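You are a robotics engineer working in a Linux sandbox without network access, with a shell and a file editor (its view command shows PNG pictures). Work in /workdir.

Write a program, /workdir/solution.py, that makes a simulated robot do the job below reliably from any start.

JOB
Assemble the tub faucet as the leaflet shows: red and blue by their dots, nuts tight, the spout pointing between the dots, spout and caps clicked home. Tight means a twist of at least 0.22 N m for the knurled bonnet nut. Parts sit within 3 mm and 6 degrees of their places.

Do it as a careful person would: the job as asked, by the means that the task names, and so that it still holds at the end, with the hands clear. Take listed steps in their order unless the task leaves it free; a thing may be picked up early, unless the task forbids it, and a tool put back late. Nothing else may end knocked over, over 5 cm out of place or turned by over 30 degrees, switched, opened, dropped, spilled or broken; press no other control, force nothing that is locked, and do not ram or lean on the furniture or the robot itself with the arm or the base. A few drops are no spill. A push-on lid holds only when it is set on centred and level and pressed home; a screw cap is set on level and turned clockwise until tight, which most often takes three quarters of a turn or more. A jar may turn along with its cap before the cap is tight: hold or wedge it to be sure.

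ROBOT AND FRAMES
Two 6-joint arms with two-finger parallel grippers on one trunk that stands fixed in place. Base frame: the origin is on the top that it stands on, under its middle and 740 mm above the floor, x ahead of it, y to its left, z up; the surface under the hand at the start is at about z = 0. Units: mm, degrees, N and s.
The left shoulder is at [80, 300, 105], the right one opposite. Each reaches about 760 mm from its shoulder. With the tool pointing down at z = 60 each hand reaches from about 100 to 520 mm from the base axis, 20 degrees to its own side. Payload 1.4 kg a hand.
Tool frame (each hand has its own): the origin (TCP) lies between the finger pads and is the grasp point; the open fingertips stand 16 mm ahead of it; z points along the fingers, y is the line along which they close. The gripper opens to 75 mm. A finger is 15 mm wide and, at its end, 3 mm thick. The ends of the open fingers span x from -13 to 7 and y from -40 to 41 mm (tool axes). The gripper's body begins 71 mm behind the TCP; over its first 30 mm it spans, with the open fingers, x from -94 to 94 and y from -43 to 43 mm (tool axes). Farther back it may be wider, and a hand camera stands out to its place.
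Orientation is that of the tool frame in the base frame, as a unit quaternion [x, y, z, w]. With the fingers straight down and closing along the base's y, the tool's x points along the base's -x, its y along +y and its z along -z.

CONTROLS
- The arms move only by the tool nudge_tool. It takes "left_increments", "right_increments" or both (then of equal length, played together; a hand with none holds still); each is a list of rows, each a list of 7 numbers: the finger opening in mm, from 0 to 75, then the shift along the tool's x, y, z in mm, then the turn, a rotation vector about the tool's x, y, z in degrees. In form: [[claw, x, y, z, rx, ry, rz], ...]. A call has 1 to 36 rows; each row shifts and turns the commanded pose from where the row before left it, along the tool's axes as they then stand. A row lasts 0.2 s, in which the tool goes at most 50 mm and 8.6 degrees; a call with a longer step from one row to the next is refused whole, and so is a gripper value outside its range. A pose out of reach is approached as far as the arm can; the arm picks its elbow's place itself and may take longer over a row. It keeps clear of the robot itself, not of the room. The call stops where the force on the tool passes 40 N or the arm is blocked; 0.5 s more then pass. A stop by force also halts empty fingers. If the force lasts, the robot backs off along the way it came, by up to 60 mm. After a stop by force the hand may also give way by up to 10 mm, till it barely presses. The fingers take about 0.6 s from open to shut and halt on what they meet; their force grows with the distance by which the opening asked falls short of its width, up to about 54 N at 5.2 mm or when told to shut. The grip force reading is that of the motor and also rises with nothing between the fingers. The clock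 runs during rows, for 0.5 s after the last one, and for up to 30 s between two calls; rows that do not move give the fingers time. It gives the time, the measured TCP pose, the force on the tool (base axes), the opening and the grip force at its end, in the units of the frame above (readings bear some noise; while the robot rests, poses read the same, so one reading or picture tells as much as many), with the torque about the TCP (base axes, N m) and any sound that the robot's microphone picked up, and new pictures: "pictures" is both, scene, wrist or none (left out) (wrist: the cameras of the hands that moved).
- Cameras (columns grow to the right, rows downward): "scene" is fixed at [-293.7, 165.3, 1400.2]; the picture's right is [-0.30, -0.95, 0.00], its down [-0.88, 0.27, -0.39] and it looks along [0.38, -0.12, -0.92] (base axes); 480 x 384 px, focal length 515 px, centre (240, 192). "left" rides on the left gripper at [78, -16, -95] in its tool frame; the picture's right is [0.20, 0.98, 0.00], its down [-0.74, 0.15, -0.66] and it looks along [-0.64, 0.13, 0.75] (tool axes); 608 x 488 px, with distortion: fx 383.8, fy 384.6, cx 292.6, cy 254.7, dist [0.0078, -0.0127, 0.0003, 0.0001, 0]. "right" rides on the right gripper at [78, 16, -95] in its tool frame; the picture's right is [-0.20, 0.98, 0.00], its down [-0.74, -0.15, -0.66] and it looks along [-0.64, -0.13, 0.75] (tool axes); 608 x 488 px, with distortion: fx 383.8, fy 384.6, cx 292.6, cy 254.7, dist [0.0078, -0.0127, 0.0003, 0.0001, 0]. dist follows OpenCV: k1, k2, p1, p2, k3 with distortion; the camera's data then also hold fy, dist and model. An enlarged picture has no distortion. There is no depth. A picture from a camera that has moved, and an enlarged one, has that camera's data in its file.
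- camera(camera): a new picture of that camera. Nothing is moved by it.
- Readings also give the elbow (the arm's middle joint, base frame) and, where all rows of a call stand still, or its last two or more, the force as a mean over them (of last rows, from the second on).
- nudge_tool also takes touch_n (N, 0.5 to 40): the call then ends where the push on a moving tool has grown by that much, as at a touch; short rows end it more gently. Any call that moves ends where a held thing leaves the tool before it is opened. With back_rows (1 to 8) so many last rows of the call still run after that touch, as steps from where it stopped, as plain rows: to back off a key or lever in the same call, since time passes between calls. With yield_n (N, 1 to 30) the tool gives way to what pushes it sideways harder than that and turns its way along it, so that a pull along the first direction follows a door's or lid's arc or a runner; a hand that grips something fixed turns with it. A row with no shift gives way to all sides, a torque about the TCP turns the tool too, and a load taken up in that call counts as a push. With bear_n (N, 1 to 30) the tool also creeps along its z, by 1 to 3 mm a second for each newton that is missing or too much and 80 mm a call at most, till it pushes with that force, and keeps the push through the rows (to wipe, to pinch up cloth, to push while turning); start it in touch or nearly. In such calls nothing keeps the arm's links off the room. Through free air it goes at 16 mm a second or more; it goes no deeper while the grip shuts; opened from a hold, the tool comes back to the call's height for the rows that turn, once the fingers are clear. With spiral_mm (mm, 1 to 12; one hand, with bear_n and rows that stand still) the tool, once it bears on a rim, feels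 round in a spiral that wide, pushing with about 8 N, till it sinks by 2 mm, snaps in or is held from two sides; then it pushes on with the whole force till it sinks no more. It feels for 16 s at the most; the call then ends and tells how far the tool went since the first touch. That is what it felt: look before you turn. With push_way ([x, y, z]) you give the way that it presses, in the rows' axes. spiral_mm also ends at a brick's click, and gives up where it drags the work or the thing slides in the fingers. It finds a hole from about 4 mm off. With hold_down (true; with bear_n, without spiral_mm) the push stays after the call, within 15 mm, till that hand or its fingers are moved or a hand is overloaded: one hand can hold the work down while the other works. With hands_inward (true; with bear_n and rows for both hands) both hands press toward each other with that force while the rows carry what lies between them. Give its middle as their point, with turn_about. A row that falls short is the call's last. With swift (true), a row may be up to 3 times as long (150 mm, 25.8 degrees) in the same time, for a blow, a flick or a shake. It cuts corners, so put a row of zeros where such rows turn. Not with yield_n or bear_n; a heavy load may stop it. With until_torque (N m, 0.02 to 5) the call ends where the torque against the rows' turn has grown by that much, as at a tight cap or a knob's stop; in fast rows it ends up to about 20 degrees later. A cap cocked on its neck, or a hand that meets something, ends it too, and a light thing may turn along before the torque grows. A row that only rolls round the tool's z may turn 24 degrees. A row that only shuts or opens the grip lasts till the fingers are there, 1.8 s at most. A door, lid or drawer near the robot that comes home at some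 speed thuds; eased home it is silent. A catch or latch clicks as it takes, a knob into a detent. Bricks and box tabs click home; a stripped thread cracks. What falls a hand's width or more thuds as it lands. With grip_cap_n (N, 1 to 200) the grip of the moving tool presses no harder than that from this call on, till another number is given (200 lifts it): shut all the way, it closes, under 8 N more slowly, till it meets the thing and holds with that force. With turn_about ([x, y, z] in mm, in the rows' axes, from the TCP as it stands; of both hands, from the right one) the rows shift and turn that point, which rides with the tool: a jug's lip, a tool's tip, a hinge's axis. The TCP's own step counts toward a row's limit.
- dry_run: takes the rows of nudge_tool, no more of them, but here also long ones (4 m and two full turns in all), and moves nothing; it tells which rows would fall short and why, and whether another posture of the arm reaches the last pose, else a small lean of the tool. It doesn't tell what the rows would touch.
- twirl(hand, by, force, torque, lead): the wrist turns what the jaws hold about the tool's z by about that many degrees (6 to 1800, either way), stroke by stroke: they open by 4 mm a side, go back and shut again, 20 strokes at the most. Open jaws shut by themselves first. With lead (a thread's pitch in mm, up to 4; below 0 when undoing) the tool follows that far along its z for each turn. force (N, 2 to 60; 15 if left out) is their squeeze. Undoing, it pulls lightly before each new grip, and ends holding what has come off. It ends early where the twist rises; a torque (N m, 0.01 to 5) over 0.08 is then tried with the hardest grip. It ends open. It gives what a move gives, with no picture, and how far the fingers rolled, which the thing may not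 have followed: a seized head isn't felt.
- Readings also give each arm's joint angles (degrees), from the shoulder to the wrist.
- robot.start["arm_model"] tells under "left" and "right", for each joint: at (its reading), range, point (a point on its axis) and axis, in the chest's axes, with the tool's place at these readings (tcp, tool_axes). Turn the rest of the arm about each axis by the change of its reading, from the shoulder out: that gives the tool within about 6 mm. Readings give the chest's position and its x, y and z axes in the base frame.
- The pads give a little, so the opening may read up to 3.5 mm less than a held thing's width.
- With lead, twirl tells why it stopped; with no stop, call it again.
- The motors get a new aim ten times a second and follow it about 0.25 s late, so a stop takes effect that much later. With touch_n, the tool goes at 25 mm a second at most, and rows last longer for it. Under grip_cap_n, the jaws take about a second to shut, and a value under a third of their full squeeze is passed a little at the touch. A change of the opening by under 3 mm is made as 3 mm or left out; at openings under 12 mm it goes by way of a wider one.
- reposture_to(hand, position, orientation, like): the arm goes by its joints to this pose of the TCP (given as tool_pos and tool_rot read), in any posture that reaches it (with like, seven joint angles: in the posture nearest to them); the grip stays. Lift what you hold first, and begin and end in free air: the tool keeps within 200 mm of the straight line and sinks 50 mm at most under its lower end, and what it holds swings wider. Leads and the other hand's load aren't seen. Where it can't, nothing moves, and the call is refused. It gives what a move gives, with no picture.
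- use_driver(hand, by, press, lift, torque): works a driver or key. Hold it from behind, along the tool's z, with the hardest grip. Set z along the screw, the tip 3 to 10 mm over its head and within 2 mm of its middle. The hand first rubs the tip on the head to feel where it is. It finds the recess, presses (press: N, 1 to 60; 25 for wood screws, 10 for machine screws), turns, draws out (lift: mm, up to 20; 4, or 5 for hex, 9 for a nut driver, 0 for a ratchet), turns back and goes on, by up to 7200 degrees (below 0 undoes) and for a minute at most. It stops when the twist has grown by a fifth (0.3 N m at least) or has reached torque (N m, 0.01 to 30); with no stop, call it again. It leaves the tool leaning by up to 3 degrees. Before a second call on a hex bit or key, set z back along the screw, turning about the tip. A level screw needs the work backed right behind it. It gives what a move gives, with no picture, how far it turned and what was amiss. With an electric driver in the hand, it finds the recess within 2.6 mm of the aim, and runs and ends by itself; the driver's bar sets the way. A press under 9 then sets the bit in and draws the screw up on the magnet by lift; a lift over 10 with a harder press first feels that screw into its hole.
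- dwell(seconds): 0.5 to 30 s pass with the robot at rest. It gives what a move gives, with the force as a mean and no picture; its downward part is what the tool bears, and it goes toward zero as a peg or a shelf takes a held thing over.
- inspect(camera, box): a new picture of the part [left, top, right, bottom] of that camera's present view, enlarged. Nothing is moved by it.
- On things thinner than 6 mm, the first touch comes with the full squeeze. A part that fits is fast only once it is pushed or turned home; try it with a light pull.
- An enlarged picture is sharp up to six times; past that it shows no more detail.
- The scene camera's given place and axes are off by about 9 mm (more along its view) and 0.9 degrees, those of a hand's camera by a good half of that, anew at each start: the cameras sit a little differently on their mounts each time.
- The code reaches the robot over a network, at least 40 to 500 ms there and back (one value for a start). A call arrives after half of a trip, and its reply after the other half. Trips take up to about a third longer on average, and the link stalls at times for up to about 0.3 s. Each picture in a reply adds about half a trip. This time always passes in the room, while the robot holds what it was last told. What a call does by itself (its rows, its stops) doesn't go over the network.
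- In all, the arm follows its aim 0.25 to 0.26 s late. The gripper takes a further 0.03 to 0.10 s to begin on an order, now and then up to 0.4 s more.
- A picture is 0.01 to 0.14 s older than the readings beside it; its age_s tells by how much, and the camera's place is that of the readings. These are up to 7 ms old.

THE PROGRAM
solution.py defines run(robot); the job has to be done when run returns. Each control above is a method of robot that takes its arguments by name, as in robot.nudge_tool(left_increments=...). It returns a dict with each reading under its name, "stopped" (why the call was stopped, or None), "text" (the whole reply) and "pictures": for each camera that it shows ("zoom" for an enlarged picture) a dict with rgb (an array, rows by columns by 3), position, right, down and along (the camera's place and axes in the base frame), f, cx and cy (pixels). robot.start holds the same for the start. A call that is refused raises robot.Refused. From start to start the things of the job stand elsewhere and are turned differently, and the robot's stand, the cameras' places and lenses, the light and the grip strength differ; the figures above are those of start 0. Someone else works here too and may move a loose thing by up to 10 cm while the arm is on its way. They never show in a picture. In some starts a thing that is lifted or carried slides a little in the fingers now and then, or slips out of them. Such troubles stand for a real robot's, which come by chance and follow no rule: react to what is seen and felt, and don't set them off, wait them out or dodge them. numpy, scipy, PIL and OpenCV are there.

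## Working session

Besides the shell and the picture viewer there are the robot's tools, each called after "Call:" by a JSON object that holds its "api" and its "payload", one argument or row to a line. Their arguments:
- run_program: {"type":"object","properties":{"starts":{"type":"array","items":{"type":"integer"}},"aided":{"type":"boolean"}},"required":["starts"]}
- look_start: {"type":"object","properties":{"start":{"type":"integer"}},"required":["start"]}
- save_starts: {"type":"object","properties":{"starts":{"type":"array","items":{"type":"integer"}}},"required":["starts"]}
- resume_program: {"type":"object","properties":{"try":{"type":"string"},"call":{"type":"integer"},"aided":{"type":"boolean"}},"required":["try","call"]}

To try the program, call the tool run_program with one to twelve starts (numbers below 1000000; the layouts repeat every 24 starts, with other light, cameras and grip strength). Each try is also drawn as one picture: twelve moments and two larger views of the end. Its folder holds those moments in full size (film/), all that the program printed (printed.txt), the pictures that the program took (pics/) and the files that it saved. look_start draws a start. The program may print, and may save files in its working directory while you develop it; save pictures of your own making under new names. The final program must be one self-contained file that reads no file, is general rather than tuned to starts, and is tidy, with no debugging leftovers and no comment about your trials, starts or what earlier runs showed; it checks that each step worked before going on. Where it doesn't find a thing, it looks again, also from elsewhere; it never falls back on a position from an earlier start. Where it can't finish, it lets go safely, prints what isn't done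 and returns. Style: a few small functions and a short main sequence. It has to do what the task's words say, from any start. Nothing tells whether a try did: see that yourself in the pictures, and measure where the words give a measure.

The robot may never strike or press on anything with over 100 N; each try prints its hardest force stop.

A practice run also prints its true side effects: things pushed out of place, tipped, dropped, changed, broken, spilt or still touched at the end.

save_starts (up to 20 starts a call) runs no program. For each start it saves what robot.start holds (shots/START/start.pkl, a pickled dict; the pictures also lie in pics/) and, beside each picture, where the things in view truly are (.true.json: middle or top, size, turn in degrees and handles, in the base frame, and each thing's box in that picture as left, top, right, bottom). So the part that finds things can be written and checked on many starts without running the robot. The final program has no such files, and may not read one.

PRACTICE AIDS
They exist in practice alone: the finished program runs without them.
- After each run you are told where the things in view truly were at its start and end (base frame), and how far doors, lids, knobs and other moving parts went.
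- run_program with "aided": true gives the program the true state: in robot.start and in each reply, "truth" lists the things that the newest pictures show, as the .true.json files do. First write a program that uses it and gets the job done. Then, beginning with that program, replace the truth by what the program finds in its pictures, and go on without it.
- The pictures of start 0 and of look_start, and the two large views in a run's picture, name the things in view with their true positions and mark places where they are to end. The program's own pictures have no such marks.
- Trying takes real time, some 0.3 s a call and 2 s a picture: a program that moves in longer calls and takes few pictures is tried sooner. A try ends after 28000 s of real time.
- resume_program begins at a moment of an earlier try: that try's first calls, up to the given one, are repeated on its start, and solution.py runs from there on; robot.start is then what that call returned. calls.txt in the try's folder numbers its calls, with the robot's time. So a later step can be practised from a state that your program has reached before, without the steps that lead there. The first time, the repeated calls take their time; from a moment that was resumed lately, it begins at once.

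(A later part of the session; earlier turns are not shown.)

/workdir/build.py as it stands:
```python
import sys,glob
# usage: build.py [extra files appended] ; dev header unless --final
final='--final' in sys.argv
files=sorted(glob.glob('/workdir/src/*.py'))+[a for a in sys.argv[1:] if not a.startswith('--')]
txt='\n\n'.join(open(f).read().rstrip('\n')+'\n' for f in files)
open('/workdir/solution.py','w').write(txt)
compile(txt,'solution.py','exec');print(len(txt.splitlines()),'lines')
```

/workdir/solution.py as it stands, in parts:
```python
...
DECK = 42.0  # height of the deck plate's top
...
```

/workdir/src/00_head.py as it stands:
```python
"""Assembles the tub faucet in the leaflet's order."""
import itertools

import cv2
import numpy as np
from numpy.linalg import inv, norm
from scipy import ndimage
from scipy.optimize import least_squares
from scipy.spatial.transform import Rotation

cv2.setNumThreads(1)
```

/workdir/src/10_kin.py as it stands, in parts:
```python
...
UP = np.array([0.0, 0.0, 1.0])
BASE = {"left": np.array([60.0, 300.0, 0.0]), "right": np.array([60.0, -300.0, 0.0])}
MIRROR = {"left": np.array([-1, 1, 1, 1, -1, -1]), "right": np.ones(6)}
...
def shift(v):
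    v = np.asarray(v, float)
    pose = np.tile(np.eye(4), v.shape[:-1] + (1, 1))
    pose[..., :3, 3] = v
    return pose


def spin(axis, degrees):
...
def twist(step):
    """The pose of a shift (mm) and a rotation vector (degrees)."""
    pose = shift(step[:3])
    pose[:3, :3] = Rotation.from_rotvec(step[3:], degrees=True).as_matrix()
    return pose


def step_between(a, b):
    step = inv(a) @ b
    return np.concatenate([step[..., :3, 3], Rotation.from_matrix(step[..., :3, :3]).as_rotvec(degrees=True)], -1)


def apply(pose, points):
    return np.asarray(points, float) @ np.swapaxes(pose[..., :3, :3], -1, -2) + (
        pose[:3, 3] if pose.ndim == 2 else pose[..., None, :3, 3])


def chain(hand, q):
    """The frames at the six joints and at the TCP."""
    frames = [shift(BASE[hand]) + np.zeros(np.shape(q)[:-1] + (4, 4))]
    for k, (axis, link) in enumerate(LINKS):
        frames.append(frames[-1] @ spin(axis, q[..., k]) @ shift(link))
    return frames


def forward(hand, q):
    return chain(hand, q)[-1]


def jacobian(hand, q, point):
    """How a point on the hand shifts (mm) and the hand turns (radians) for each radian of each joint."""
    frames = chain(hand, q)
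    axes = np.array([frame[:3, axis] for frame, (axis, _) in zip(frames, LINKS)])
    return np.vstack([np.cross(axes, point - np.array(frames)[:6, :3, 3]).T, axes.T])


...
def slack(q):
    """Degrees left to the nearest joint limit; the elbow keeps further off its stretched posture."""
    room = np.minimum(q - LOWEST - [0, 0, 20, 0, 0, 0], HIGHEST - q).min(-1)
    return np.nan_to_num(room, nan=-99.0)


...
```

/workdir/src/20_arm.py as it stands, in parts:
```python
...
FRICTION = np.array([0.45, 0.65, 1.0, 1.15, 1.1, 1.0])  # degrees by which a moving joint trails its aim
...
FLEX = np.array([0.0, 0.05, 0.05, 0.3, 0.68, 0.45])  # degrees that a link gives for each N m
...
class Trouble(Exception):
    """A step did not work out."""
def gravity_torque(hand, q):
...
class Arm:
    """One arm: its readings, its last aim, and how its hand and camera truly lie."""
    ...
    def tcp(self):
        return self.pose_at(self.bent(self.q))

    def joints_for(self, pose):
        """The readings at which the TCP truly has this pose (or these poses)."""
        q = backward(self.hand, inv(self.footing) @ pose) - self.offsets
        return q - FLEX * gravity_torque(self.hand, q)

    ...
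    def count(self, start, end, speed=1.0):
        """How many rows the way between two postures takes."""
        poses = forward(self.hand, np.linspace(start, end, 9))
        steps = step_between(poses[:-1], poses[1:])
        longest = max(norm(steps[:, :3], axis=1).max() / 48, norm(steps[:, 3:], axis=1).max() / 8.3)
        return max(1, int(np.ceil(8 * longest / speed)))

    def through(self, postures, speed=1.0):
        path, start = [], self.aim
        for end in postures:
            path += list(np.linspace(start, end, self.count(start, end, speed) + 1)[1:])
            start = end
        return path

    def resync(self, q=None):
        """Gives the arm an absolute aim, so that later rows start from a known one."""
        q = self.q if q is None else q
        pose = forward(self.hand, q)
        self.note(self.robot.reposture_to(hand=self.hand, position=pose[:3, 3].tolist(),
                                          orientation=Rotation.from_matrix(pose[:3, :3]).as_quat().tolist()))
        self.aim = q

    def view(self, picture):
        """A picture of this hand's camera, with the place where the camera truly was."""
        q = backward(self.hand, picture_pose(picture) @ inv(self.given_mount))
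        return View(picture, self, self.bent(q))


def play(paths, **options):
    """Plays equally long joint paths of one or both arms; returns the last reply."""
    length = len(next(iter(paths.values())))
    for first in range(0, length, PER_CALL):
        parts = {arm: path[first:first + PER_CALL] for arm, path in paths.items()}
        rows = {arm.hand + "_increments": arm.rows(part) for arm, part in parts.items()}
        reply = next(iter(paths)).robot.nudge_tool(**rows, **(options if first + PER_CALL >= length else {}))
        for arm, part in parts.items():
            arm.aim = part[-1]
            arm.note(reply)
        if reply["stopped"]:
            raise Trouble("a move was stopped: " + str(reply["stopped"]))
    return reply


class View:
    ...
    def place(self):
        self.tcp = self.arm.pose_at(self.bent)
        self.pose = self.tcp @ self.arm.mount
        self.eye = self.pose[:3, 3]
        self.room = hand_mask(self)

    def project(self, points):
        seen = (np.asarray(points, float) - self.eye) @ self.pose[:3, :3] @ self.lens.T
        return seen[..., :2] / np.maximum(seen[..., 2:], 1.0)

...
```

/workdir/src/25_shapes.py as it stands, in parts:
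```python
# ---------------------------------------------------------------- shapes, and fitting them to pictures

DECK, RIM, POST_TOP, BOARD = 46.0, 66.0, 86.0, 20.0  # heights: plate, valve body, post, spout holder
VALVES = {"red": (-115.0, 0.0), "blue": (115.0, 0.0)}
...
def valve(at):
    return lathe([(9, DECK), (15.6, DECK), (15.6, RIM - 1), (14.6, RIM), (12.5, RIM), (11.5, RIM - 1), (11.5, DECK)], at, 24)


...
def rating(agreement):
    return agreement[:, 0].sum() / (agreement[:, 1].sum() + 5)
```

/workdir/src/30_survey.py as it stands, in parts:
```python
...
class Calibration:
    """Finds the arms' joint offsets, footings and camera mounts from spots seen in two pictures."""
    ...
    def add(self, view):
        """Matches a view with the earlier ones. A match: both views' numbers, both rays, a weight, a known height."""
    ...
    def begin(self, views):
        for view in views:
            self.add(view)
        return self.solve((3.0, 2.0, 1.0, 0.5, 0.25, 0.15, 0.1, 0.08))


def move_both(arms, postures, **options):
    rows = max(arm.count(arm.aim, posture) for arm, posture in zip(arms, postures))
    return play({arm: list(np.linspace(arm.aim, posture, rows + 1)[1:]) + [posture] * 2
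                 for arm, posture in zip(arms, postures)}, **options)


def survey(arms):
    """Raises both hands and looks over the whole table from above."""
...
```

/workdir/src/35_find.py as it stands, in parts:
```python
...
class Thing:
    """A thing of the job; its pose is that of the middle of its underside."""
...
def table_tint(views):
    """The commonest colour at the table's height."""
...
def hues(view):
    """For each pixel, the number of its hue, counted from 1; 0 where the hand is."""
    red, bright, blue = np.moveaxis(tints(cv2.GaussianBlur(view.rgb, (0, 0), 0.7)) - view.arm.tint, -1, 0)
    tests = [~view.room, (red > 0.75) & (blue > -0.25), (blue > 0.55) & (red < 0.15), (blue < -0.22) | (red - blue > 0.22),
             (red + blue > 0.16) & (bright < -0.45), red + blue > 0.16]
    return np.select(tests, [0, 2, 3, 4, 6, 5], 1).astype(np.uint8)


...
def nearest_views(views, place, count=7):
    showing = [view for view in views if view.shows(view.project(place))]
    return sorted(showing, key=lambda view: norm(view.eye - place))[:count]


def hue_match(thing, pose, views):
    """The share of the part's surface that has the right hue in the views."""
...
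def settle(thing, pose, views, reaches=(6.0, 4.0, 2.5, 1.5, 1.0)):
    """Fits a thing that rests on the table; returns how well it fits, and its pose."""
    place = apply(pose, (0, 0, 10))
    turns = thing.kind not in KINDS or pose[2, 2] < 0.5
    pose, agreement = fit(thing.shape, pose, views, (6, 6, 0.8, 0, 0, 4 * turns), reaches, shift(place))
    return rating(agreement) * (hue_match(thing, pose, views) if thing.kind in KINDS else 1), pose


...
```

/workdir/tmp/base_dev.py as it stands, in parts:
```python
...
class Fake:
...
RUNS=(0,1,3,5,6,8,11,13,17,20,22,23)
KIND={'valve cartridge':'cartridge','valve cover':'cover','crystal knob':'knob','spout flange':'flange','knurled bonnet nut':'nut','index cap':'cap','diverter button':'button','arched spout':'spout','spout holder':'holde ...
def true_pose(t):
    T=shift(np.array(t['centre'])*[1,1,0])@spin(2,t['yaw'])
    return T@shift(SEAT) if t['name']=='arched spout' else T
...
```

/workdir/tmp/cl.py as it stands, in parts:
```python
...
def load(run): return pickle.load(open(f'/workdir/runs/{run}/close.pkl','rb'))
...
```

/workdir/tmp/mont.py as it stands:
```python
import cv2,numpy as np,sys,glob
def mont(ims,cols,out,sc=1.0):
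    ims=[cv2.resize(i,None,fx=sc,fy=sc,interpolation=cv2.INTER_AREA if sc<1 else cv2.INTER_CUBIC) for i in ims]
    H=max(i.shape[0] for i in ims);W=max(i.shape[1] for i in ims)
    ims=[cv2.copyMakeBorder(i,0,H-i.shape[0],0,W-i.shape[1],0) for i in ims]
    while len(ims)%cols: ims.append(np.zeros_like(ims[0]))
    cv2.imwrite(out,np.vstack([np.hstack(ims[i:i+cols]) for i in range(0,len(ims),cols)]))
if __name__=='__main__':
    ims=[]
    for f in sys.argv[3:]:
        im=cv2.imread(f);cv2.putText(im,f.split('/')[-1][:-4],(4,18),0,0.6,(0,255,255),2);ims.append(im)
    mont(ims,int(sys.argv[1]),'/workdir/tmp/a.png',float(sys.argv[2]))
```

View /workdir/start0/pics/000_scene.png

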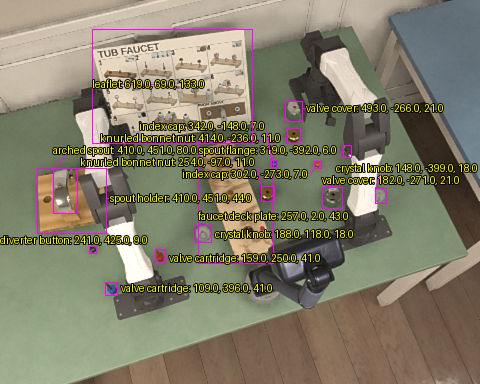

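```bash
cd /workdir && cat > src/40_room.py <<'E'
# ---------------------------------------------------------------- the room that the arms move in


def block(pose, size, radius=0.0):
    """A box that stands on a pose, with its sides padded by a radius."""
    return inv(pose @ shift((0, 0, size[2] / 2))), np.array(size) / 2, radius


def drum(pose, radius, height):
    return block(pose, (0, 0, height), radius)


def on_arch(bend):
    return shift((0, -68.7, 34.3)) @ spin(0, bend) @ shift((0, 69.2, 0))


def solids(thing):
    pose = thing.pose
    if thing.kind == "plate":
        valves = [drum(pose @ shift((*at, 0)), 15.6, RIM) for at in VALVES.values()]
        return valves + [block(pose, (360, 110, DECK)), drum(pose @ shift((*POST, 0)), 10, POST_TOP)]
    if thing.kind == "holder":
        return [block(pose, (190, 175, BOARD)), block(pose @ shift((0, -70, 0)), (56, 34, 87))]
    if thing.kind == "spout":
        ribbon = [block(pose @ on_arch(bend) @ shift((0, 0, -16)), (38, 19 - bend / 19, 32)) for bend in range(15, 150, 24)]
        return ribbon + [drum(pose, 20, 37), drum(pose @ shift((*PIN, 105)), 3, 16)]
    if thing.kind == "cartridge":
        return [drum(pose, 11, 25), drum(pose, 4, 81)]
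    return [drum(pose, thing.radius, thing.height)]


FOOTINGS = [drum(np.eye(4), 50, 900)] + [part for base in BASE.values() for part in
                                         (drum(shift(base), 45, 150), block(shift(base), (74, 204, 10)))]
# Balls round the arm: the link that carries each, its place there and its radius.
LIMBS = ((2, (0, 0, -130), 42), (2, (0, 0, 0), 50), (3, (0, 0, -190), 45), (3, (0, 0, -125), 42), (3, (0, 0, -60), 42),
         (3, (0, 0, 0), 48), (4, (0, 0, 0), 40), (4, (-60, 0, 0), 40))
HOUSING = np.array([(-44, 0, -95, 32), (-44, 0, -130, 32), (0, 0, -120, 16), (40, 0, -120, 16), (85, 0, -103, 30)], float)


def hand_balls(opening):
    """Points on the fingers and balls round the gripper and its camera, as rows of a place and a radius."""
    points = [(x, y, -64, 4) for x in np.linspace(-90, 3, 5) for y in np.linspace(-40, 40, 5)]
    for z, rear in ((16, -3), (8, -8), (-2, -14), (-14, -25), (-28, -40), (-40, -66), (-52, -94)):
        across = np.linspace(rear, 7, int((7 - rear) / 22) + 2)
        points += [(x, side * (opening / 2 + y), z, 0) for x in across for side in (-1, 1) for y in (0, 9.5 - 0.41 * z)]
    return np.vstack([points, HOUSING])


def distance(solid, points):
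    frame, half, radius = solid
    x, y, z = np.moveaxis(abs(apply(frame, points)) - half, -1, 0)
    flat = np.hypot(np.maximum(x, 0), np.maximum(y, 0)) + np.minimum(np.maximum(x, y), 0) - radius
    return np.hypot(np.maximum(flat, 0), np.maximum(z, 0)) + np.minimum(np.maximum(flat, z), 0)


def arm_balls(arm, q, balls):
    """Where the balls of the hand, then those of the arm, are in these postures; their radii; the upper arm."""
    frames = [arm.footing @ frame for frame in chain(arm.hand, q + arm.offsets + FLEX * gravity_torque(arm.hand, q))]
    limbs = [apply(frames[link], [place]) for link, place, _ in LIMBS]
    radii = np.r_[balls[:, 3], [radius for _, _, radius in LIMBS]]
    return np.concatenate([apply(frames[6], balls[:, :3])] + limbs, -2), radii, drum(frames[2] @ shift((0, 0, -264)), 42, 264)


def clearance(arm, q, balls, blocks, most=30.0):
    """How far the arm keeps off the table, the blocks and itself in each of these postures."""
    points, radii, upper_arm = arm_balls(arm, q, balls)
    gaps = np.minimum(points[..., 2], most + radii)
    gaps[:, :len(balls)] = np.minimum(gaps[:, :len(balls)], distance(upper_arm, points[:, :len(balls)]))
    low, high = points.min(0) - radii[:, None] - most, points.max(0) + radii[:, None] + most
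    for solid in blocks:
        near = distance(solid, (low + high) / 2) < norm(high - low, axis=1) / 2
        if near.any():
            gaps[:, near] = np.minimum(gaps[:, near], distance(solid, points[:, near]))
    return (gaps - radii).min(1)


def arm_blocks(arm):
    points, radii, _ = arm_balls(arm, arm.q, np.array([(-35, 0, -30, 55), (-44, 0, -85, 70), (70, 0, -108, 45)], float))
    return [drum(shift(point - radius * UP), radius + 10, 2 * radius) for point, radius in zip(points, radii)]


def route(arm, goal, balls, blocks):
    """Postures by way of which the arm gets to a goal; it keeps the further off things the further it is from both ends."""
    ends = np.array([arm.q, goal])
    room, places = np.maximum(clearance(arm, ends, balls, blocks), -3) - 2.5, forward(arm.hand, ends)[:, :3, 3]

    def fits(q):
        away = norm(forward(arm.hand, q)[:, None, :3, 3] - places, axis=2)
        return (clearance(arm, q, balls, blocks) > np.minimum((room + 0.2 * away).min(1), 22)) & (slack(q) > -1)

    if fits(np.linspace(*ends, 2 * arm.count(*ends) + 4)).all():
        return [goal]
    dice = np.random.default_rng(int(abs(ends).sum() * 1000))
    raised = [end + np.array(way) * rise for end in ends for rise in (5, 11, 20, 32)
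              for way in ((0, -1, 0, 0, 0, 0), (0, -0.5, -0.5, 0.4, 0, 0), (0, -1, 0.7, 0, 0, 0))]
    between = ends[0] + dice.uniform(-0.2, 1.2, (150, 1)) * (ends[1] - ends[0]) + [0, -16, -3, -4, 0, 0]
    nodes = np.vstack([raised, between + dice.normal(size=(150, 6)) * [14, 12, 14, 14, 10, 25]])
    nodes = np.vstack([ends, nodes[fits(nodes)][:70]])
    lengths, checked = norm((nodes[:, None] - nodes) * [1, 1, 1, 0.5, 0.4, 0.2], axis=2) + 12, set()
    for _ in range(250):
        far, before = dijkstra(lengths, indices=0, return_predecessors=True)
        if np.isinf(far[1]):
            break
        legs = [(before[1], 1)]
        while legs[0][0]:
            legs.insert(0, (before[legs[0][0]], legs[0][0]))
        for leg in legs:
            if leg not in checked and not fits(np.linspace(*nodes[list(leg)], 2 * arm.count(*nodes[list(leg)]) + 4)).all():
                lengths[leg] = lengths[leg[::-1]] = 0
                break
            checked.add(leg)
        else:
            return [nodes[end] for _, end in legs]
    raise Trouble(f"the {arm.hand} arm finds no free way")
E
sed -i 's/^from scipy.optimize import least_squares/from scipy.sparse.csgraph import dijkstra/' src/00_head.py
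python3 - <<'E'
exec(open('/workdir/tmp/base_dev.py').read())
for q in ([0,-35,95,70,0,0],[40,-35,95,70,0,0],[30,-20,80,80,0,0],[30,-30,85,80,0,0]):
    print(q,forward('left',np.array(q,float))[:3,3])
print(len(hand_balls(40)))
E
ls runs/010_start0/pics | head -80 | tr '\n' ' '; cat runs/010_start0/log.txt | grep -v '^ ' | cut -c1-40
```

```text
[0, -35, 95, 70, 0, 0] [266.55 300.   307.55]
[40, -35, 95, 70, 0, 0] [218.23 432.77 307.55]
[30, -20, 80, 80, 0, 0] [261.47 416.32 315.18]
[30, -30, 85, 80, 0, 0] [227.21 396.54 322.28]
126
000_left.json 000_left.png 000_right.json 000_right.png 000_scene.json 000_scene.png 004_left.json 004_left.png 004_right.json 004_right.png 006_left.json 006_left.png 006_right.json 006_right.png 007_left.json 007_left.png 007_right.json 007_right.png 008_left.json 008_left.png 008_right.json 008_right.png 010_left.json 010_left.png 010_right.json 010_right.png 011_left.json 011_left.png 011_right.json 011_right.png 013_left.json 013_left.png 013_right.json 013_right.png 015_left.json 015_left.png 015_right.json 015_right.png 016_left.json 016_left.png 016_right.json 016_right.png 018_left.json 018_left.png 018_right.json 018_right.png 019_left.json 019_left.png 019_right.json 019_right.png 025_right.json 025_right.png 026_zoom.json 026_zoom.png 032_right.json 032_right.png 033_zoom.json 033_zoom.png 038_left.json 038_left.png 039_zoom.json 039_zoom.png 045_left.json 045_left.png 046_zoom.json 046_zoom.png 052_right.json 052_right.png 053_zoom.json 053_zoom.png 058_right.json 058_right.png 059_zoom.json 059_zoom.png 064_left.json 064_left.png 065_zoom.json 065_zoom.png 072_right.json 072_right.png valve right [ 30.7  25.5  75.9  69.7 -31
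post right [ 56.6 -19.8 131.1  25.7  -3.
plate left [-52.   -7.1  75.5  83.7  -4.
valve cartridge left [ 13.6 -10.4 130.  
valve cover right [ -0.8  -6.4 138.9  -2
valve cover right [ 3.5 42.  57.3 73.4  
crystal knob left [-88.7 -51.  154.9  42
spout flange right [ 15.5   8.6 121.6  6
spout flange right [-23.2  22.5  96.   7
knurled bonnet nut right [  11.9  -11.9 
knurled bonnet nut right [ 30.3   1.2 11
index cap right [ 51.2 -15.6 143.9  43.5
index cap right [ 16.1  19.7 102.6  71.9
arched spout left [-18.2  -1.3 116.2  49
arched spout left [ 33.1  -3.4  89.9  66
arched spout left [40.3 -2.1 93.1 71.4 2
diverter button left [ 68.5   3.7 126.4 
diverter button left [ 56.2  -6.  130.8 
gripper left [-7.2 -7.3 99.9 79.6 44.7 8
gripper left [-7.2 -7.3 99.9 79.6 44.7 8
```

```bash
cd /workdir && cat > src/45_plan.py <<'E'
# ---------------------------------------------------------------- choosing arm and grip

# For each loose part: its width in the fingers, the height at which it is held, and how far that lies from their tips.
HOLDS = {"cartridge": (8, 44, 7), "nut": (40, 13, 8), "cover": (48, 22, 8), "knob": (44, 19, 11), "cap": (18, 6.5, 4),
         "flange": (54, 6, 4), "button": (17, 8, 5), "spout": (38, 22, 12)}
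LEANS = np.array([0, 8, 16, 24, 32, 42, 55, -10, -20, -32, -45, -58.0])
HEADINGS = spin(2, np.arange(0, 360, 12.0))
SPOTS = np.array(list(itertools.product(range(170, 480, 20), range(-260, 261, 20), [0.0])))


def gap_for(thing):
    return min(75.0, HOLDS[thing.kind][0] + 24.0)


def grips(thing):
    """The ways to hold a part as tool poses in its frame, and their costs; within a row only the heading differs."""
    _, height, tips = HOLDS[thing.kind]
    leaning = spin(1, 180 - LEANS) @ shift((-2, 0, tips - 16))
    if thing.kind == "spout":
        places = np.array([(0, 0, height)] + [on_arch(bend)[:3, 3] for bend in (20, 40, 65, 90)])
        poses = shift(places)[:, None, None] @ spin(2, [90, 270])[:, None] @ leaning
        costs = abs(places[:, 1, None, None]) / 5 + np.zeros((2, 1)) + (LEANS / 25) ** 2
        return poses.reshape(-1, 1, 4, 4), costs.ravel()
    lowest = 2 + tips * np.cos(np.radians(LEANS)) + 5 * np.sin(np.radians(abs(LEANS)))
    poses = HEADINGS @ (shift(np.maximum(height, lowest)[:, None] * UP) @ leaning)[:, None]
    return poses, (LEANS / 20) ** 2 * (1 + 3 * (lowest > height + 1.5))


def effort(arm, poses, rise, opening, blocks):
    """What it costs the arm to come straight down to each pose from this far above; infinite where it can't."""
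    q = arm.joints_for(shift(np.array([0, 8, (8 + rise) / 2, rise])[:, None] * UP)[:, None] @ poses.reshape(-1, 4, 4))
    room, costs = slack(q).min(0), np.full(q.shape[1], np.inf)
    can = room > 0.5
    if can.any():
        gaps = clearance(arm, q[:, can].reshape(-1, 6), hand_balls(opening), blocks, 14.0).reshape(4, -1)
        gap = np.minimum(gaps[0] + 8, gaps[1:].min(0))
        strain = np.maximum(45 - q[0, can, 2], 0) / 8 + np.maximum(q[0, can, 2] - 135, 0) / 5 + (q[0, can, 5] / 110) ** 2
        costs[can] = np.maximum(10 - gap, 0) ** 2 / 3 + np.maximum(8 - room[can], 0) ** 2 / 8 + strain
        costs[np.flatnonzero(can)[(gaps[0] < 0.3) | (gap < 1.5)]] = np.inf
    return costs.reshape(poses.shape[:-2])


def rise_over(thing):
    """How far the hand rises from its hold until the fingers are above the part."""
    return {"cartridge": 60.0, "spout": 70.0}.get(thing.kind, 50.0)


def free_spots(blocks, count=6):
    """Bare places on the table that lie well for both arms."""
    gap = np.min([distance(solid, SPOTS + z * UP) for solid in blocks for z in (5, 60)], 0)
    far = np.max([norm(SPOTS - base, axis=1) for base in BASE.values()], 0)
    chosen = []
    for k in np.argsort(np.maximum(far - 420, 0) + 3 * np.maximum(85 - gap, 0)):
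        if gap[k] > 45 and all(norm(SPOTS[k] - spot) > 50 for spot in chosen) and len(chosen) < count:
            chosen.append(SPOTS[k])
    return shift(np.reshape(chosen, (-1, 3)))


def plan(arms, thing, goal, rise, blocks):
    """Which arm takes a part and how, and whether it must set it down on the way; blocks leave the part itself out."""
    poses, costs = grips(thing)

    def efforts(pose, lift, around):
        return np.array([effort(arm, pose @ poses, lift, gap_for(thing), around) for arm in arms])

    taking = efforts(thing.pose, rise_over(thing), blocks + solids(thing))
    first, last = taking.min(2) + costs, efforts(goal, rise, blocks).min(2)
    options = [(first + last, 0.0, None)]
    if (first + last).min() > 12 and thing.kind != "spout":
        for spot in free_spots(blocks + solids(thing)):
            there = efforts(spot, rise_over(thing), blocks).min(2)
            options.append((first + there, (there + costs + last).min() + 7, spot))
    total, extra, spot = min(options, key=lambda option: option[0].min() + option[1])
    if np.isinf(total.min() + extra):
        raise Trouble(f"neither arm can bring the {thing.name} to its place")
    hand, row = np.unravel_index(total.argmin(), total.shape)
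    return arms[hand], poses[row, taking[hand, row].argmin()], spot, total.min() + extra
E
cat >> tmp/base_dev.py <<'E'
def all_truth(s):
    T={}
    for f in glob.glob(f'/workdir/shots/{s}/pics/*.true.json'):
        for t in json.load(open(f))['things']: T[(t['name'],tuple(t['centre']))]=t
    if s in RUNS:
        st,out=pickle.load(open(f'/workdir/runs/008_start{s}/survey.pkl','rb'))
        for _,r in out:
            for t in r.get('truth',[]): T[(t['name'],tuple(t['centre']))]=t
    return list(T.values())
E
cat > tmp/pl.py <<'E'
exec(open('/workdir/tmp/base_dev.py').read())
def world_from(truth):
    things=[];extra=[]
    for t in truth:
        k=KIND.get(t['name'])
        if k:
            th=Thing(k);th.pose=true_pose(t)
            if t['tilt']>45: th.pose=shift(t['centre'])@spin(2,t['yaw'])@spin(1,90)@shift((0,0,-40.5))
            things.append(th)
        elif t['name']=='leaflet':
            extra.append(block(true_pose(t)@shift((0,-96,0))@spin(0,-20)@shift((0,30,0)),(420,60,280)))
    return things,extra
SEATS={'cartridge':(46,35),'nut':(52,88),'cover':(46,93),'knob':(87,52),'cap':(121,22),'flange':(46,52),'spout':(57,41),'button':(167,22)}
if __name__=='__main__':
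  for s in map(int,sys.argv[1:]):
    start=pickle.load(open(f'/workdir/shots/{s}/start.pkl','rb'));arms=[Arm(Fake(start),h) for h in BASE]
    things,extra=world_from(all_truth(s));plate=[t for t in things if t.kind=='plate'][0];line=f'{s}: ';t0=time.time()
    for k,(z,rise) in SEATS.items():
        ts=[t for t in things if t.kind==k];line+=k[:3]+' '
        for t,at in zip(ts,VALVES.values()):
            goal=plate.pose@shift((*(at if k in('cartridge','nut','cover','knob','cap') else POST),z))
            if k=='button': goal=goal@shift((*PIN,0))
            B=FOOTINGS+extra+[b for o in things if o is not t for b in solids(o)]
            try:
                a,g,spot,c=plan(arms,t,goal,rise,B);lean=np.degrees(np.arccos(-g[2,2]))*np.sign(-g[2,0]+1e-9)
                line+=f"{a.hand[0]}{lean:.0f}{'*' if spot is not None else ''}({c:.0f}) "+(f'[{g[1,3]:.0f}]' if k=='spout' else '')
            except Trouble: line+='FAIL '
            t.pose=goal
    print(line,round(time.time()-t0,1))
E
python3 tmp/pl.py $(seq 0 23)
```

```text
0: car l0(2) l-10(3) nut l8(0) r16(1) cov r8(0) r-32(3) kno l8(0) r-20(2) cap r0(4) FAIL fla r8(0) spo FAIL but l24(2)  2.6
1: car l-20(3) l0(0) nut r8(0) r24(1) cov r8(0) r24(1) kno r16(1) r24(2) cap r0(6) r-10*(11) fla r8(1) spo FAIL but l24(1)  2.3
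2: car l0(1) l8(0) nut l8(0) r16(1) cov r0*(7) l-20(2) kno l8(0) r24(2) cap fla l-10(2) spo l16(1) [-3]but  2.3
3: car l16(1) l24(3) nut r24(3) r-20(3) cov r32(3) r8(0) kno l16(1) r8(0) cap r0*(11) r0(4) fla r16(1) spo l16(2) [-3]but r-32(4)  2.7
4: car l-20(3) l8(0) nut r8(0) cov r16(1) r32(3) kno r-10(1) l8(0) cap r0(6) r0*(12) fla r8(0) spo FAIL but r42(4)  1.9
5: car FAIL l42(4) nut l8(0) l8(0) cov l8(0) l24(1) kno l8(0) l32(3) cap r0*(10) l0(5) fla l8(0) spo l16(1) [-3]but l-32(5)  3.6
6: car l8(0) l24(1) nut l16(1) l8(1) cov l24(1) l16(1) kno r42(4) l8(1) cap FAIL l0(7) fla l24(6) spo FAIL but l-32(3)  2.0
7: car l0(0) l8(0) nut l8(0) r24(1) cov l8(2) r24(1) kno l8(0) l16(1) cap l0(3) r8*(11) fla spo l24(4) [-15]but l16(2)  1.8
8: car FAIL l24(1) nut l8(1) l8(0) cov l24(3) l8(0) kno l24(2) l-10(1) cap l0(6) l0(5) fla l8(0) spo FAIL but l32(3)  1.5
9: car l8(0) nut l16(1) r16(1) cov r32(3) l24(2) kno l16(1) r16(1) cap FAIL r0*(10) fla l0(1) spo l16(1) [-3]but l16(1)  2.2
10: car l8(1) l16(1) nut l16(1) r32(3) cov r32(3) l16(1) kno r32(3) l8(0) cap FAIL r0*(10) fla l0(0) spo l16(3) [-3]but l16(2)  2.4
11: car l16(1) l24(1) nut r16(1) r16(1) cov r16(2) r16(1) kno r16(1) l32(3) cap FAIL r0*(10) fla r8(0) spo l16(3) [-3]but l-20(5)  2.7
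12: car l0(0) l8(0) nut l8(0) cov l8(0) r24(1) kno l8(0) r24(1) cap fla r16*(8) spo l24(4) [-15]but  1.5
13: car l0(0) l42(4) nut l8(1) l24(1) cov l32(4) l-10(2) kno l16(1) l8(0) cap l0(5) l0(4) fla l8(0) spo l32(5) [-16]but l16(1)  2.1
14: car l8(0) l8(0) nut r16(1) r24(2) cov l8(0) r24(3) kno l16(1) r24(1) cap r0*(10) r0*(13) fla r16(1) spo l-20(8) [3]but  3.7
15: car l24(1) l0(0) nut l24(1) r16(1) cov r24(1) r16(1) kno r24(2) r16(1) cap FAIL l0(9) fla r8(0) spo l16(3) [-3]but l16(1)  3.3
16: car l0(0) l16(1) nut l8(0) r24(1) cov l42(5) kno l42(5) l16(1) cap r0*(10) l0(4) fla l0(0) spo l16(1) [-3]but l24(2)  2.8
17: car l24(2) l8(0) nut r16(1) r8(0) cov r16(1) r8(0) kno r16(1) r8(0) cap r0(10) r0(3) fla r0(0) spo l16(1) [-3]but l24(2)  2.0
18: car l16(1) r16(1) nut r-10(20) r8(0) cov l24(2) r16(1) kno r16(2) r8(0) cap FAIL r0(3) fla r0(0) spo l42(12) [-41]but r16(1)  4.0
19: car l8(0) l8(0) nut l8(0) r24(1) cov l42(5) r24(1) kno l8(0) cap l0(11) fla r32(10) spo l24(4) [-15]but l16(1)  1.8
20: car l16(1) r0(0) nut r-20(2) r8(0) cov r16(1) r42(5) kno r16(1) r16(1) cap FAIL r0(3) fla r0(0) spo l55(13) [-42]but FAIL  3.2
21: car l0(1) l0(0) nut r8(0) r42(8) cov r16(1) r42(5) kno r8(1) r42(4) cap r0(6) fla r16(1) spo FAIL but l16(2)  1.4
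22: car l8(0) FAIL nut l16(1) l24(1) cov l32(3) l-20(2) kno l16(1) r24(1) cap FAIL r8*(10) fla r16(1) spo l8(1) [-2]but l-20(3)  3.0
23: car l24(1) l16(1) nut l24(1) l8(0) cov l24(2) r32(3) kno l24(1) l-10(1) cap FAIL l0(11) fla l8(0) spo FAIL but l16(1)  1.9
```

```bash
cd /workdir && python3 - <<'E'
import re
p='src/45_plan.py';s=open(p).read()
a=s.index('def grips');b=s.index('def effort')
s=s[:a]+'''def grips(thing):
    """The ways to hold a part as tool poses in its frame, and their costs; within a row only the heading differs."""
    width, height, tips = HOLDS[thing.kind]
    leaning, costs = spin(1, 180 - LEANS) @ shift((-2, 0, tips - 16)), (LEANS / 20) ** 2
    if thing.kind == "spout":
        places = [shift(height * UP) @ heading for heading in HEADINGS]
        places += [shift(on_arch(bend)[:3, 3]) @ spin(2, side) for bend in (25, 55, 90, 120) for side in (90, 270)]
        poses = (np.array(places)[:, None] @ leaning).reshape(-1, 4, 4)
        costs = (costs / 2 + np.array([abs(place[1, 3]) / 5 + 2 * abs(place[0, 0]) for place in places])[:, None]).ravel()
        balls = hand_balls(width + 8)
        gaps = [distance(solid, apply(thing.pose @ poses, balls[:, :3])) - balls[:, 3] for solid in solids(thing)]
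        free = np.min(gaps, (0, 2)) > 2.5
        return poses[free, None], costs[free]
    lowest = 2 + tips * np.cos(np.radians(LEANS)) + 5 * np.sin(np.radians(abs(LEANS)))
    heights = np.maximum(height + (thing.kind == "cartridge") * 28 * (abs(LEANS) > 40), lowest)
    return HEADINGS @ (shift(heights[:, None] * UP) @ leaning)[:, None], costs * (1 + 3 * (lowest > height + 1.5))


'''+s[b:]
s=s.replace('LEANS = np.array([0, 8, 16, 24, 32, 42, 55, -10, -20, -32, -45, -58.0])','LEANS = np.array([0, 8, 16, 24, 32, 42, 54, 66, -10, -20, -32, -45, -58.0])').replace('"spout": (38, 22, 12)','"spout": (40, 22, 10)').replace('"cartridge": (8, 44, 7)','"cartridge": (8, 44, 6)')
open(p,'w').write(s)
E
sed -i "s/'cap':(121,22)/'cap':(124,19)/; s/line+=f\"{a.hand\[0\]}{lean:.0f}{'\*' if spot is not None else ''}({c:.0f}) \"+(f'\[{g\[1,3\]:.0f}\]' if k=='spout' else '')/line+=f\"{a.hand[0]}{lean:.0f}{'*' if spot is not None else ''}({c:.0f}) \"+(f'[{g[1,3]:.0f},{np.degrees(np.arctan2(g[1,1],g[0,1])):.0f}]' if k=='spout' else '')/" tmp/pl.py; python3 tmp/pl.py $(seq 0 23)
```

```text
0: car l0(2) l16(3) nut l8(0) r16(1) cov r8(0) r-32(3) kno l8(0) r-20(2) cap r8(0) r16(1) fla r8(0) spo FAIL but l24(2)  2.2
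1: car l-20(4) l0(0) nut r8(0) r24(1) cov r8(0) r24(1) kno r16(1) r24(2) cap r-20(2) l16(1) fla r8(1) spo FAIL but l24(1)  1.9
2: car l0(1) l8(0) nut l8(0) r16(1) cov r0*(7) l-20(2) kno l8(0) r24(2) cap fla l-10(2) spo l16(2) [-6,180]but  1.8
3: car l16(1) l24(3) nut r24(3) r-20(3) cov r32(3) r8(0) kno l16(1) r8(0) cap r24(2) r8(0) fla r16(1) spo l24(2) [-7,180]but r-32(4)  2.8
4: car l24(3) l8(0) nut r8(0) cov r16(1) r32(3) kno r-10(1) l8(0) cap r8(1) r32(10) fla r8(0) spo FAIL but r42(4)  1.5
5: car FAIL l42(4) nut l8(0) l8(0) cov l8(0) l24(1) kno l8(0) l32(3) cap r0*(7) l8(0) fla l8(0) spo l16(2) [-6,180]but l-32(5)  3.5
6: car l8(0) l24(1) nut l16(1) l8(1) cov l24(1) l16(1) kno r42(4) l8(1) cap l16(1) l8(1) fla l24(6) spo FAIL but l-32(3)  1.5
7: car l0(0) l8(0) nut l8(0) r24(1) cov l8(2) r24(1) kno l8(0) l16(1) cap l8(0) l16(1) fla spo l24(2) [-7,180]but l16(2)  1.9
8: car FAIL l24(1) nut l8(1) l8(0) cov l24(3) l8(0) kno l24(2) l-10(1) cap l8(1) l8(0) fla l8(0) spo FAIL but l32(3)  1.6
9: car l8(0) nut l16(1) r16(1) cov r32(3) l24(2) kno l16(1) r16(1) cap l16(1) r16(1) fla l0(1) spo l16(2) [-6,180]but l16(1)  1.6
10: car l16(1) l16(1) nut l16(1) r32(3) cov r32(3) l16(1) kno r32(3) l8(0) cap l16(1) l24(1) fla l0(0) spo l16(5) [-6,180]but l16(2)  1.6
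11: car l16(1) l24(1) nut r16(1) r16(1) cov r16(2) r16(1) kno r16(1) l32(3) cap r16(1) r16(1) fla r8(0) spo l24(4) [-7,180]but l-20(5)  1.9
12: car l0(0) l8(0) nut l8(0) cov l8(0) r24(1) kno l8(0) r24(1) cap fla r16*(8) spo l24(2) [-7,180]but  1.9
13: car l0(0) l42(5) nut l8(1) l24(1) cov l32(4) l-10(2) kno l16(1) l8(0) cap l8(0) l8(0) fla l8(0) spo l32(8) [-30,180]but l16(1)  1.5
14: car l8(0) l8(0) nut r16(1) r24(2) cov l8(0) r24(3) kno l16(1) r24(1) cap r16(1) r24(1) fla r16(1) spo l-20(4) [4,162]but  2.6
15: car l24(1) l0(0) nut l24(1) r16(1) cov r24(1) r16(1) kno r24(2) r16(1) cap r24(2) r16(1) fla r8(0) spo l24(3) [-7,180]but l16(1)  1.7
16: car l0(0) l16(1) nut l8(0) r24(1) cov l42(5) kno l42(5) l16(1) cap l24(1) l8(0) fla l0(0) spo l24(2) [-7,180]but l24(2)  1.5
17: car l24(2) l8(0) nut r16(1) r8(0) cov r16(1) r8(0) kno r16(1) r8(0) cap r-20(2) r8(0) fla r0(0) spo l24(2) [-7,180]but l24(2)  2.0
18: car l16(1) r16(1) nut r-10(20) r8(0) cov l24(2) r16(1) kno r16(2) r8(0) cap r-20(2) r8(0) fla r0(0) spo l42(8) [-32,180]but r16(1)  2.4
19: car l8(0) l8(0) nut l8(0) r24(1) cov l42(5) r24(1) kno l8(0) cap l16(1) fla r32(10) spo l24(2) [-7,180]but l16(1)  1.3
20: car l16(1) r0(0) nut r-20(2) r8(0) cov r16(1) r42(5) kno r16(1) r16(1) cap r16(1) r8(0) fla r0(0) spo r54(14) [-33,180]but FAIL  2.2
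21: car l0(1) l0(0) nut r8(0) r42(8) cov r16(1) r42(5) kno r8(1) r42(4) cap r8(0) fla r16(1) spo FAIL but l16(2)  1.5
22: car l8(1) FAIL nut l16(1) l24(1) cov l32(3) l-20(2) kno l16(1) r24(1) cap r32(11) r16(1) fla r16(1) spo l16(2) [-6,180]but l-20(3)  2.0
23: car l24(1) l16(1) nut l24(1) l8(0) cov l24(2) r32(3) kno l24(1) l-10(1) cap l-20(4) l16(1) fla l8(0) spo FAIL but l16(1)  1.2
```

```bash
cd /workdir
cat > src/50_moves.py <<'E'
# ---------------------------------------------------------------- moving

PARKED = np.array([32.0, -32, 92, 75, 0, 0])


def follow(arm, path, **options):
    """Leads the joints along a path, aiming ahead of it by what friction takes."""
    steps = np.diff(np.vstack([arm.q, path]), axis=0)
    aims = path + FRICTION * np.clip(steps / 0.03, -1, 1)
    return play({arm: arm.through(aims) + [aims[-1]]}, **options)


def glide(arm, pose, pace=5.0, **options):
    """Moves the TCP along a straight line, by so many millimetres in a row."""
    start = arm.tcp()
    step = step_between(start, pose)
    rows = int(max(norm(step[:3]), 3 * norm(step[3:])) / pace) + 1
    path = arm.joints_for(np.array([start @ twist(step * share) for share in np.linspace(0, 1, rows + 1)[1:]]))
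    if slack(path).min() < -22:
        raise Trouble(f"a place is out of the {arm.hand} arm's reach")
    return follow(arm, path, **options)


def trim(arm, pose, within=0.6):
    """Corrects what is left of the way to a pose in free air."""
    goal = arm.joints_for(pose)
    for _ in range(4):
        miss, lead = goal - arm.q, arm.aim - arm.q
        moves = np.radians(jacobian(arm.hand, arm.q, pose[:3, 3])[:3]) * miss
        if norm(moves.sum(1) * [1, 1, 0.6]) < within and abs(miss).max() < 0.6:
            return
        ahead = np.where(lead * miss > 0, np.maximum(abs(lead), 0.9 * FRICTION), FRICTION) * np.sign(miss)
        aim = np.where((norm(moves, axis=0) > 0.3) | (abs(miss) > 0.3), goal + ahead, arm.aim)
        play({arm: arm.through([aim], 0.5) + [aim]})


def grip(arm, opening):
    arm.opening = opening
    play({arm: [arm.aim] * 3})


def travel(arm, goal, blocks):
    """Takes the hand and its load through free air to a posture."""
    balls = hand_balls(max(arm.opening, arm.width))
    if arm.held:
        points = apply(arm.held.hold, arm.held.shape[::len(arm.held.shape) // 60, :3])
        balls = np.vstack([balls, np.insert(points, 3, 0.0, 1)])
    path = [arm.q]
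    for end in route(arm, goal, balls, blocks + arm_blocks(arm.other)):
        shares = np.linspace(0, np.pi, int(1.9 * arm.count(path[-1], end)) + 3)[1:, None]
        path += list(path[-1] + (end - path[-1]) * (1 - np.cos(shares)) / 2)
    follow(arm, np.array(path[1:]))
    if abs(arm.q - goal).max() > 1.8:
        arm.resync(goal)
E
cat > exp_a.py <<'E'
import pickle,time,os,traceback
np.set_printoptions(precision=2,suppress=True,linewidth=200)
def log(*a): print(*a,file=open('log.txt','a'))
class Spy:
    def __init__(s,r): s.r=r;s.start=r.start;s.Refused=r.Refused;s.n=0;s.truth={};s.see(r.start);s.last=r.start
    def see(s,o):
        if o.get('truth'): s.now=o['truth']
        for t in o.get('truth') or []: s.truth[(t['name'],tuple(t['centre']))]=t
    def __getattr__(s,k):
        def f(**kw):
            o=getattr(s.r,k)(**kw);s.n+=1;s.see(o);s.last=o
            print(s.n,k,{a:b for a,b in kw.items() if 'increments' not in a},o['text'].replace('\n',' | ')[:900],file=open('spy.txt','a'));return o
        return f
KIND={'valve cartridge':'cartridge','valve cover':'cover','crystal knob':'knob','spout flange':'flange','knurled bonnet nut':'nut','index cap':'cap','diverter button':'button','arched spout':'spout','spout holder':'holder','faucet deck plate':'plate'}
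def state(a,tag,want=None):
    r=a.reply;T=a.tcp()
    log(f'  [{a.robot.n}] {tag}',a.hand,'tcp',T[:3,3],'' if want is None else f'miss {T[:3,3]-want[:3,3]} {step_between(want,T)[3:]}','lead',a.aim-a.q,'F',r[a.hand+'_wrist_force'],r[a.hand+'_wrist_torque'],'w',a.width,r[a.hand+'_finger_force'],r.get('sound') or '')
def look(a):
    v=a.view(a.robot.camera(camera=a.hand)['pictures'][a.hand]);v.hues=hues(v);return v
def near_truth(rb,kind,p):
    c=[t for t in rb.now if KIND.get(t['name'])==kind]
    if not c: return None
    t=min(c,key=lambda t:norm(np.array(t['centre'])-p));return np.array(t['centre']),t['tilt'],t['yaw']
def run(robot):
    rb=Spy(robot);arms=[Arm(rb,h) for h in BASE];arms[0].other,arms[1].other=arms[::-1]
    views=survey(arms);cal=Calibration(arms);cal.begin(views)
    for a in arms: a.tint=table_tint([v for v in views if v.arm is a]);a.opening=60.
    for v in views: v.hues=hues(v)
    things=[];extra=list(FOOTINGS)
    for t in rb.truth.values():
        k=KIND.get(t['name']);T=shift(np.array(t['centre'])*[1,1,0])@spin(2,t['yaw'])
        if k:
            th=Thing(k,'red' if k in('cap','cartridge') else None);th.pose=T@shift(SEAT) if k=='spout' else T;things.append(th)
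            if th.colour:
                b=Thing(k,'blue');vs=nearest_views(views,T[:3,3])
                if hue_match(b,T,vs)>hue_match(th,T,vs): b.pose=T;things[-1]=b
        elif t['name']=='leaflet': extra.append(block(T@shift((0,-96,0))@spin(0,-20)@shift((0,30,0)),(420,60,280)))
    plate=[t for t in things if t.kind=='plate'][0]
    move_both(arms,[PARKED*MIRROR[a.hand]*[-1,1,1,1,1,1] for a in arms])
    def blocks(*no): return extra+[b for o in things if o not in no and o.pose is not None for b in solids(o)]
    def park(a):
        q=PARKED*MIRROR[a.hand]*[-1,1,1,1,1,1]
        if abs(a.q-q).max()>4: travel(a,q,blocks())
    def take(th,a,g):
        park(a.other);grip(a,gap_for(th));up=shift(rise_over(th)*UP)
        travel(a,a.joints_for(up@th.pose@g),blocks());state(a,'hover',up@th.pose@g)
        v=look(a);r,p=settle(th,th.pose,[v]);log('  refit',round(r,2),p[:3,3]-th.pose[:3,3],near_truth(rb,th.kind,p[:3,3]));th.pose=p
        glide(a,shift(8*UP)@th.pose@g,8);state(a,'near',shift(8*UP)@th.pose@g);glide(a,th.pose@g,2);state(a,'at',th.pose@g);trim(a,th.pose@g);state(a,'trim',th.pose@g)
        grip(a,0.);state(a,'shut');th.hold=inv(a.tcp())@th.pose;mid=apply(th.hold,(0,0,HOLDS[th.kind][1]))
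        if th.kind!='spout': th.hold[1,3]-=mid[1]
        a.held=th;th.pose=None;glide(a,up@a.tcp(),8);state(a,'lifted');in_hand(a,look(a))
    def in_hand(a,v):
        th=a.held;p,ag=fit(th.shape,v.tcp@th.hold,[v],(2.5,1.5,2.5,1,3,1),(4,2.5,1.5,1,0.7),v.tcp)
        log('  inhand',round(rating(ag),2),step_between(np.eye(4),inv(v.tcp)@p@inv(th.hold)),'centre',apply(p,(0,0,getattr(th,'height',120)/2)),near_truth(rb,th.kind,p[:3,3]));th.hold=inv(v.tcp)@p
    def over(a,goal,rise):
        th=a.held;P=goal@(np.eye(4)[None] if th.kind=='spout' else HEADINGS)@inv(th.hold);c=effort(a,P,rise,gap_for(th),blocks());T=P[c.argmin()]
        log('  place cost',c.min());travel(a,a.joints_for(shift(rise*UP)@T),blocks());state(a,'over',shift(rise*UP)@T);return T
    def fetch(th,goal,rise):
        while True:
            a,g,spot,c=plan(arms,th,goal,rise,blocks(th));log(th.name,a.hand,'lean',np.degrees(np.arccos(-g[2,2])).round(),'relay' if spot is not None else '',c);take(th,a,g)
            if spot is None: return a
            T=over(a,spot,rise_over(th));glide(a,shift(6*UP)@T,8);glide(a,T,2);state(a,'down',T);grip(a,gap_for(th));th.pose=spot;a.held=None;glide(a,shift(rise_over(th)*UP)@T,8)
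    def insert(th,goal,entry,target):
        rise=entry-goal[2,3]+12;a=fetch(th,goal,rise);T=over(a,goal,rise);seat=T@th.hold
        v=look(a);in_hand(a,v);pts=v.project(apply(v.tcp@th.hold,th.shape[:,:3]));m=v.room.astype(np.uint8);cv2.fillConvexPoly(m,cv2.convexHull(pts.astype(np.int32)),0);v.room=m>0
        sh,pose,z=target;p,ag=fit(sh,pose,[v],(2.5,2.5,0.7,0,0,0),(4,2.5,1.5,1,0.7),shift(pose[:3,3]));d=p[:3,3]-pose[:3,3];log('  target',round(rating(ag),2),d)
        T=shift(d*[1,1,0])@seat@inv(th.hold);top=shift((rise-9)*UP)@T;glide(a,top,2);state(a,'top',top);trim(a,top);state(a,'trim',top)
        z=rise-9
        for z in sorted({rise-15,rise-21,12,6,3,0,-3,-6},reverse=True):
            if z>rise-14: continue
            W=shift(z*UP)@T;glide(a,W,2.5 if z>rise-22 or z<12 else 5);state(a,f'z{z:.0f} part {(a.tcp()@th.hold)[2,3]:.1f}',W)
            if a.tcp()[2,3]-W[2,3]>2.5: break
        look(a);log('  truth',near_truth(rb,th.kind,goal[:3,3]),'goal',goal[:3,3]);th.pose=goal.copy();th.pose[2,3]=(a.tcp()@th.hold)[2,3]
        grip(a,gap_for(th));a.held=None;glide(a,shift(rise*UP)@T,6);look(a);log('  truth after',near_truth(rb,th.kind,goal[:3,3]))
    def save(tag):
        pickle.dump((rb.n,cal.guess,[(a.aim,a.opening,a.tint) for a in arms],[(t.kind,t.colour,t.pose) for t in things],extra),open(f'{tag}.pkl','wb'));log('SAVED',tag,rb.n)
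    save('found')
    try:
        for col,at in VALVES.items():
            th=[t for t in things if t.kind=='cartridge' and t.colour==col][0]
            insert(th,plate.pose@shift((*at,46)),RIM,(valve((0,0)),plate.pose@shift((*at,0)),0));save(col)
        for k,(col,at) in enumerate(VALVES.items()):
            th=[t for t in things if t.kind=='nut'][k];c=[t for t in things if t.kind=='cartridge' and t.colour==col][0]
            insert(th,plate.pose@shift((*at,56)),c.pose[2,3]+81,(c.shape,c.pose,0));save('nut'+col)
    except Exception: log(traceback.format_exc())
    log('cpu',time.process_time())
E
python3 build.py exp_a.py
```

```text
1016 lines
```

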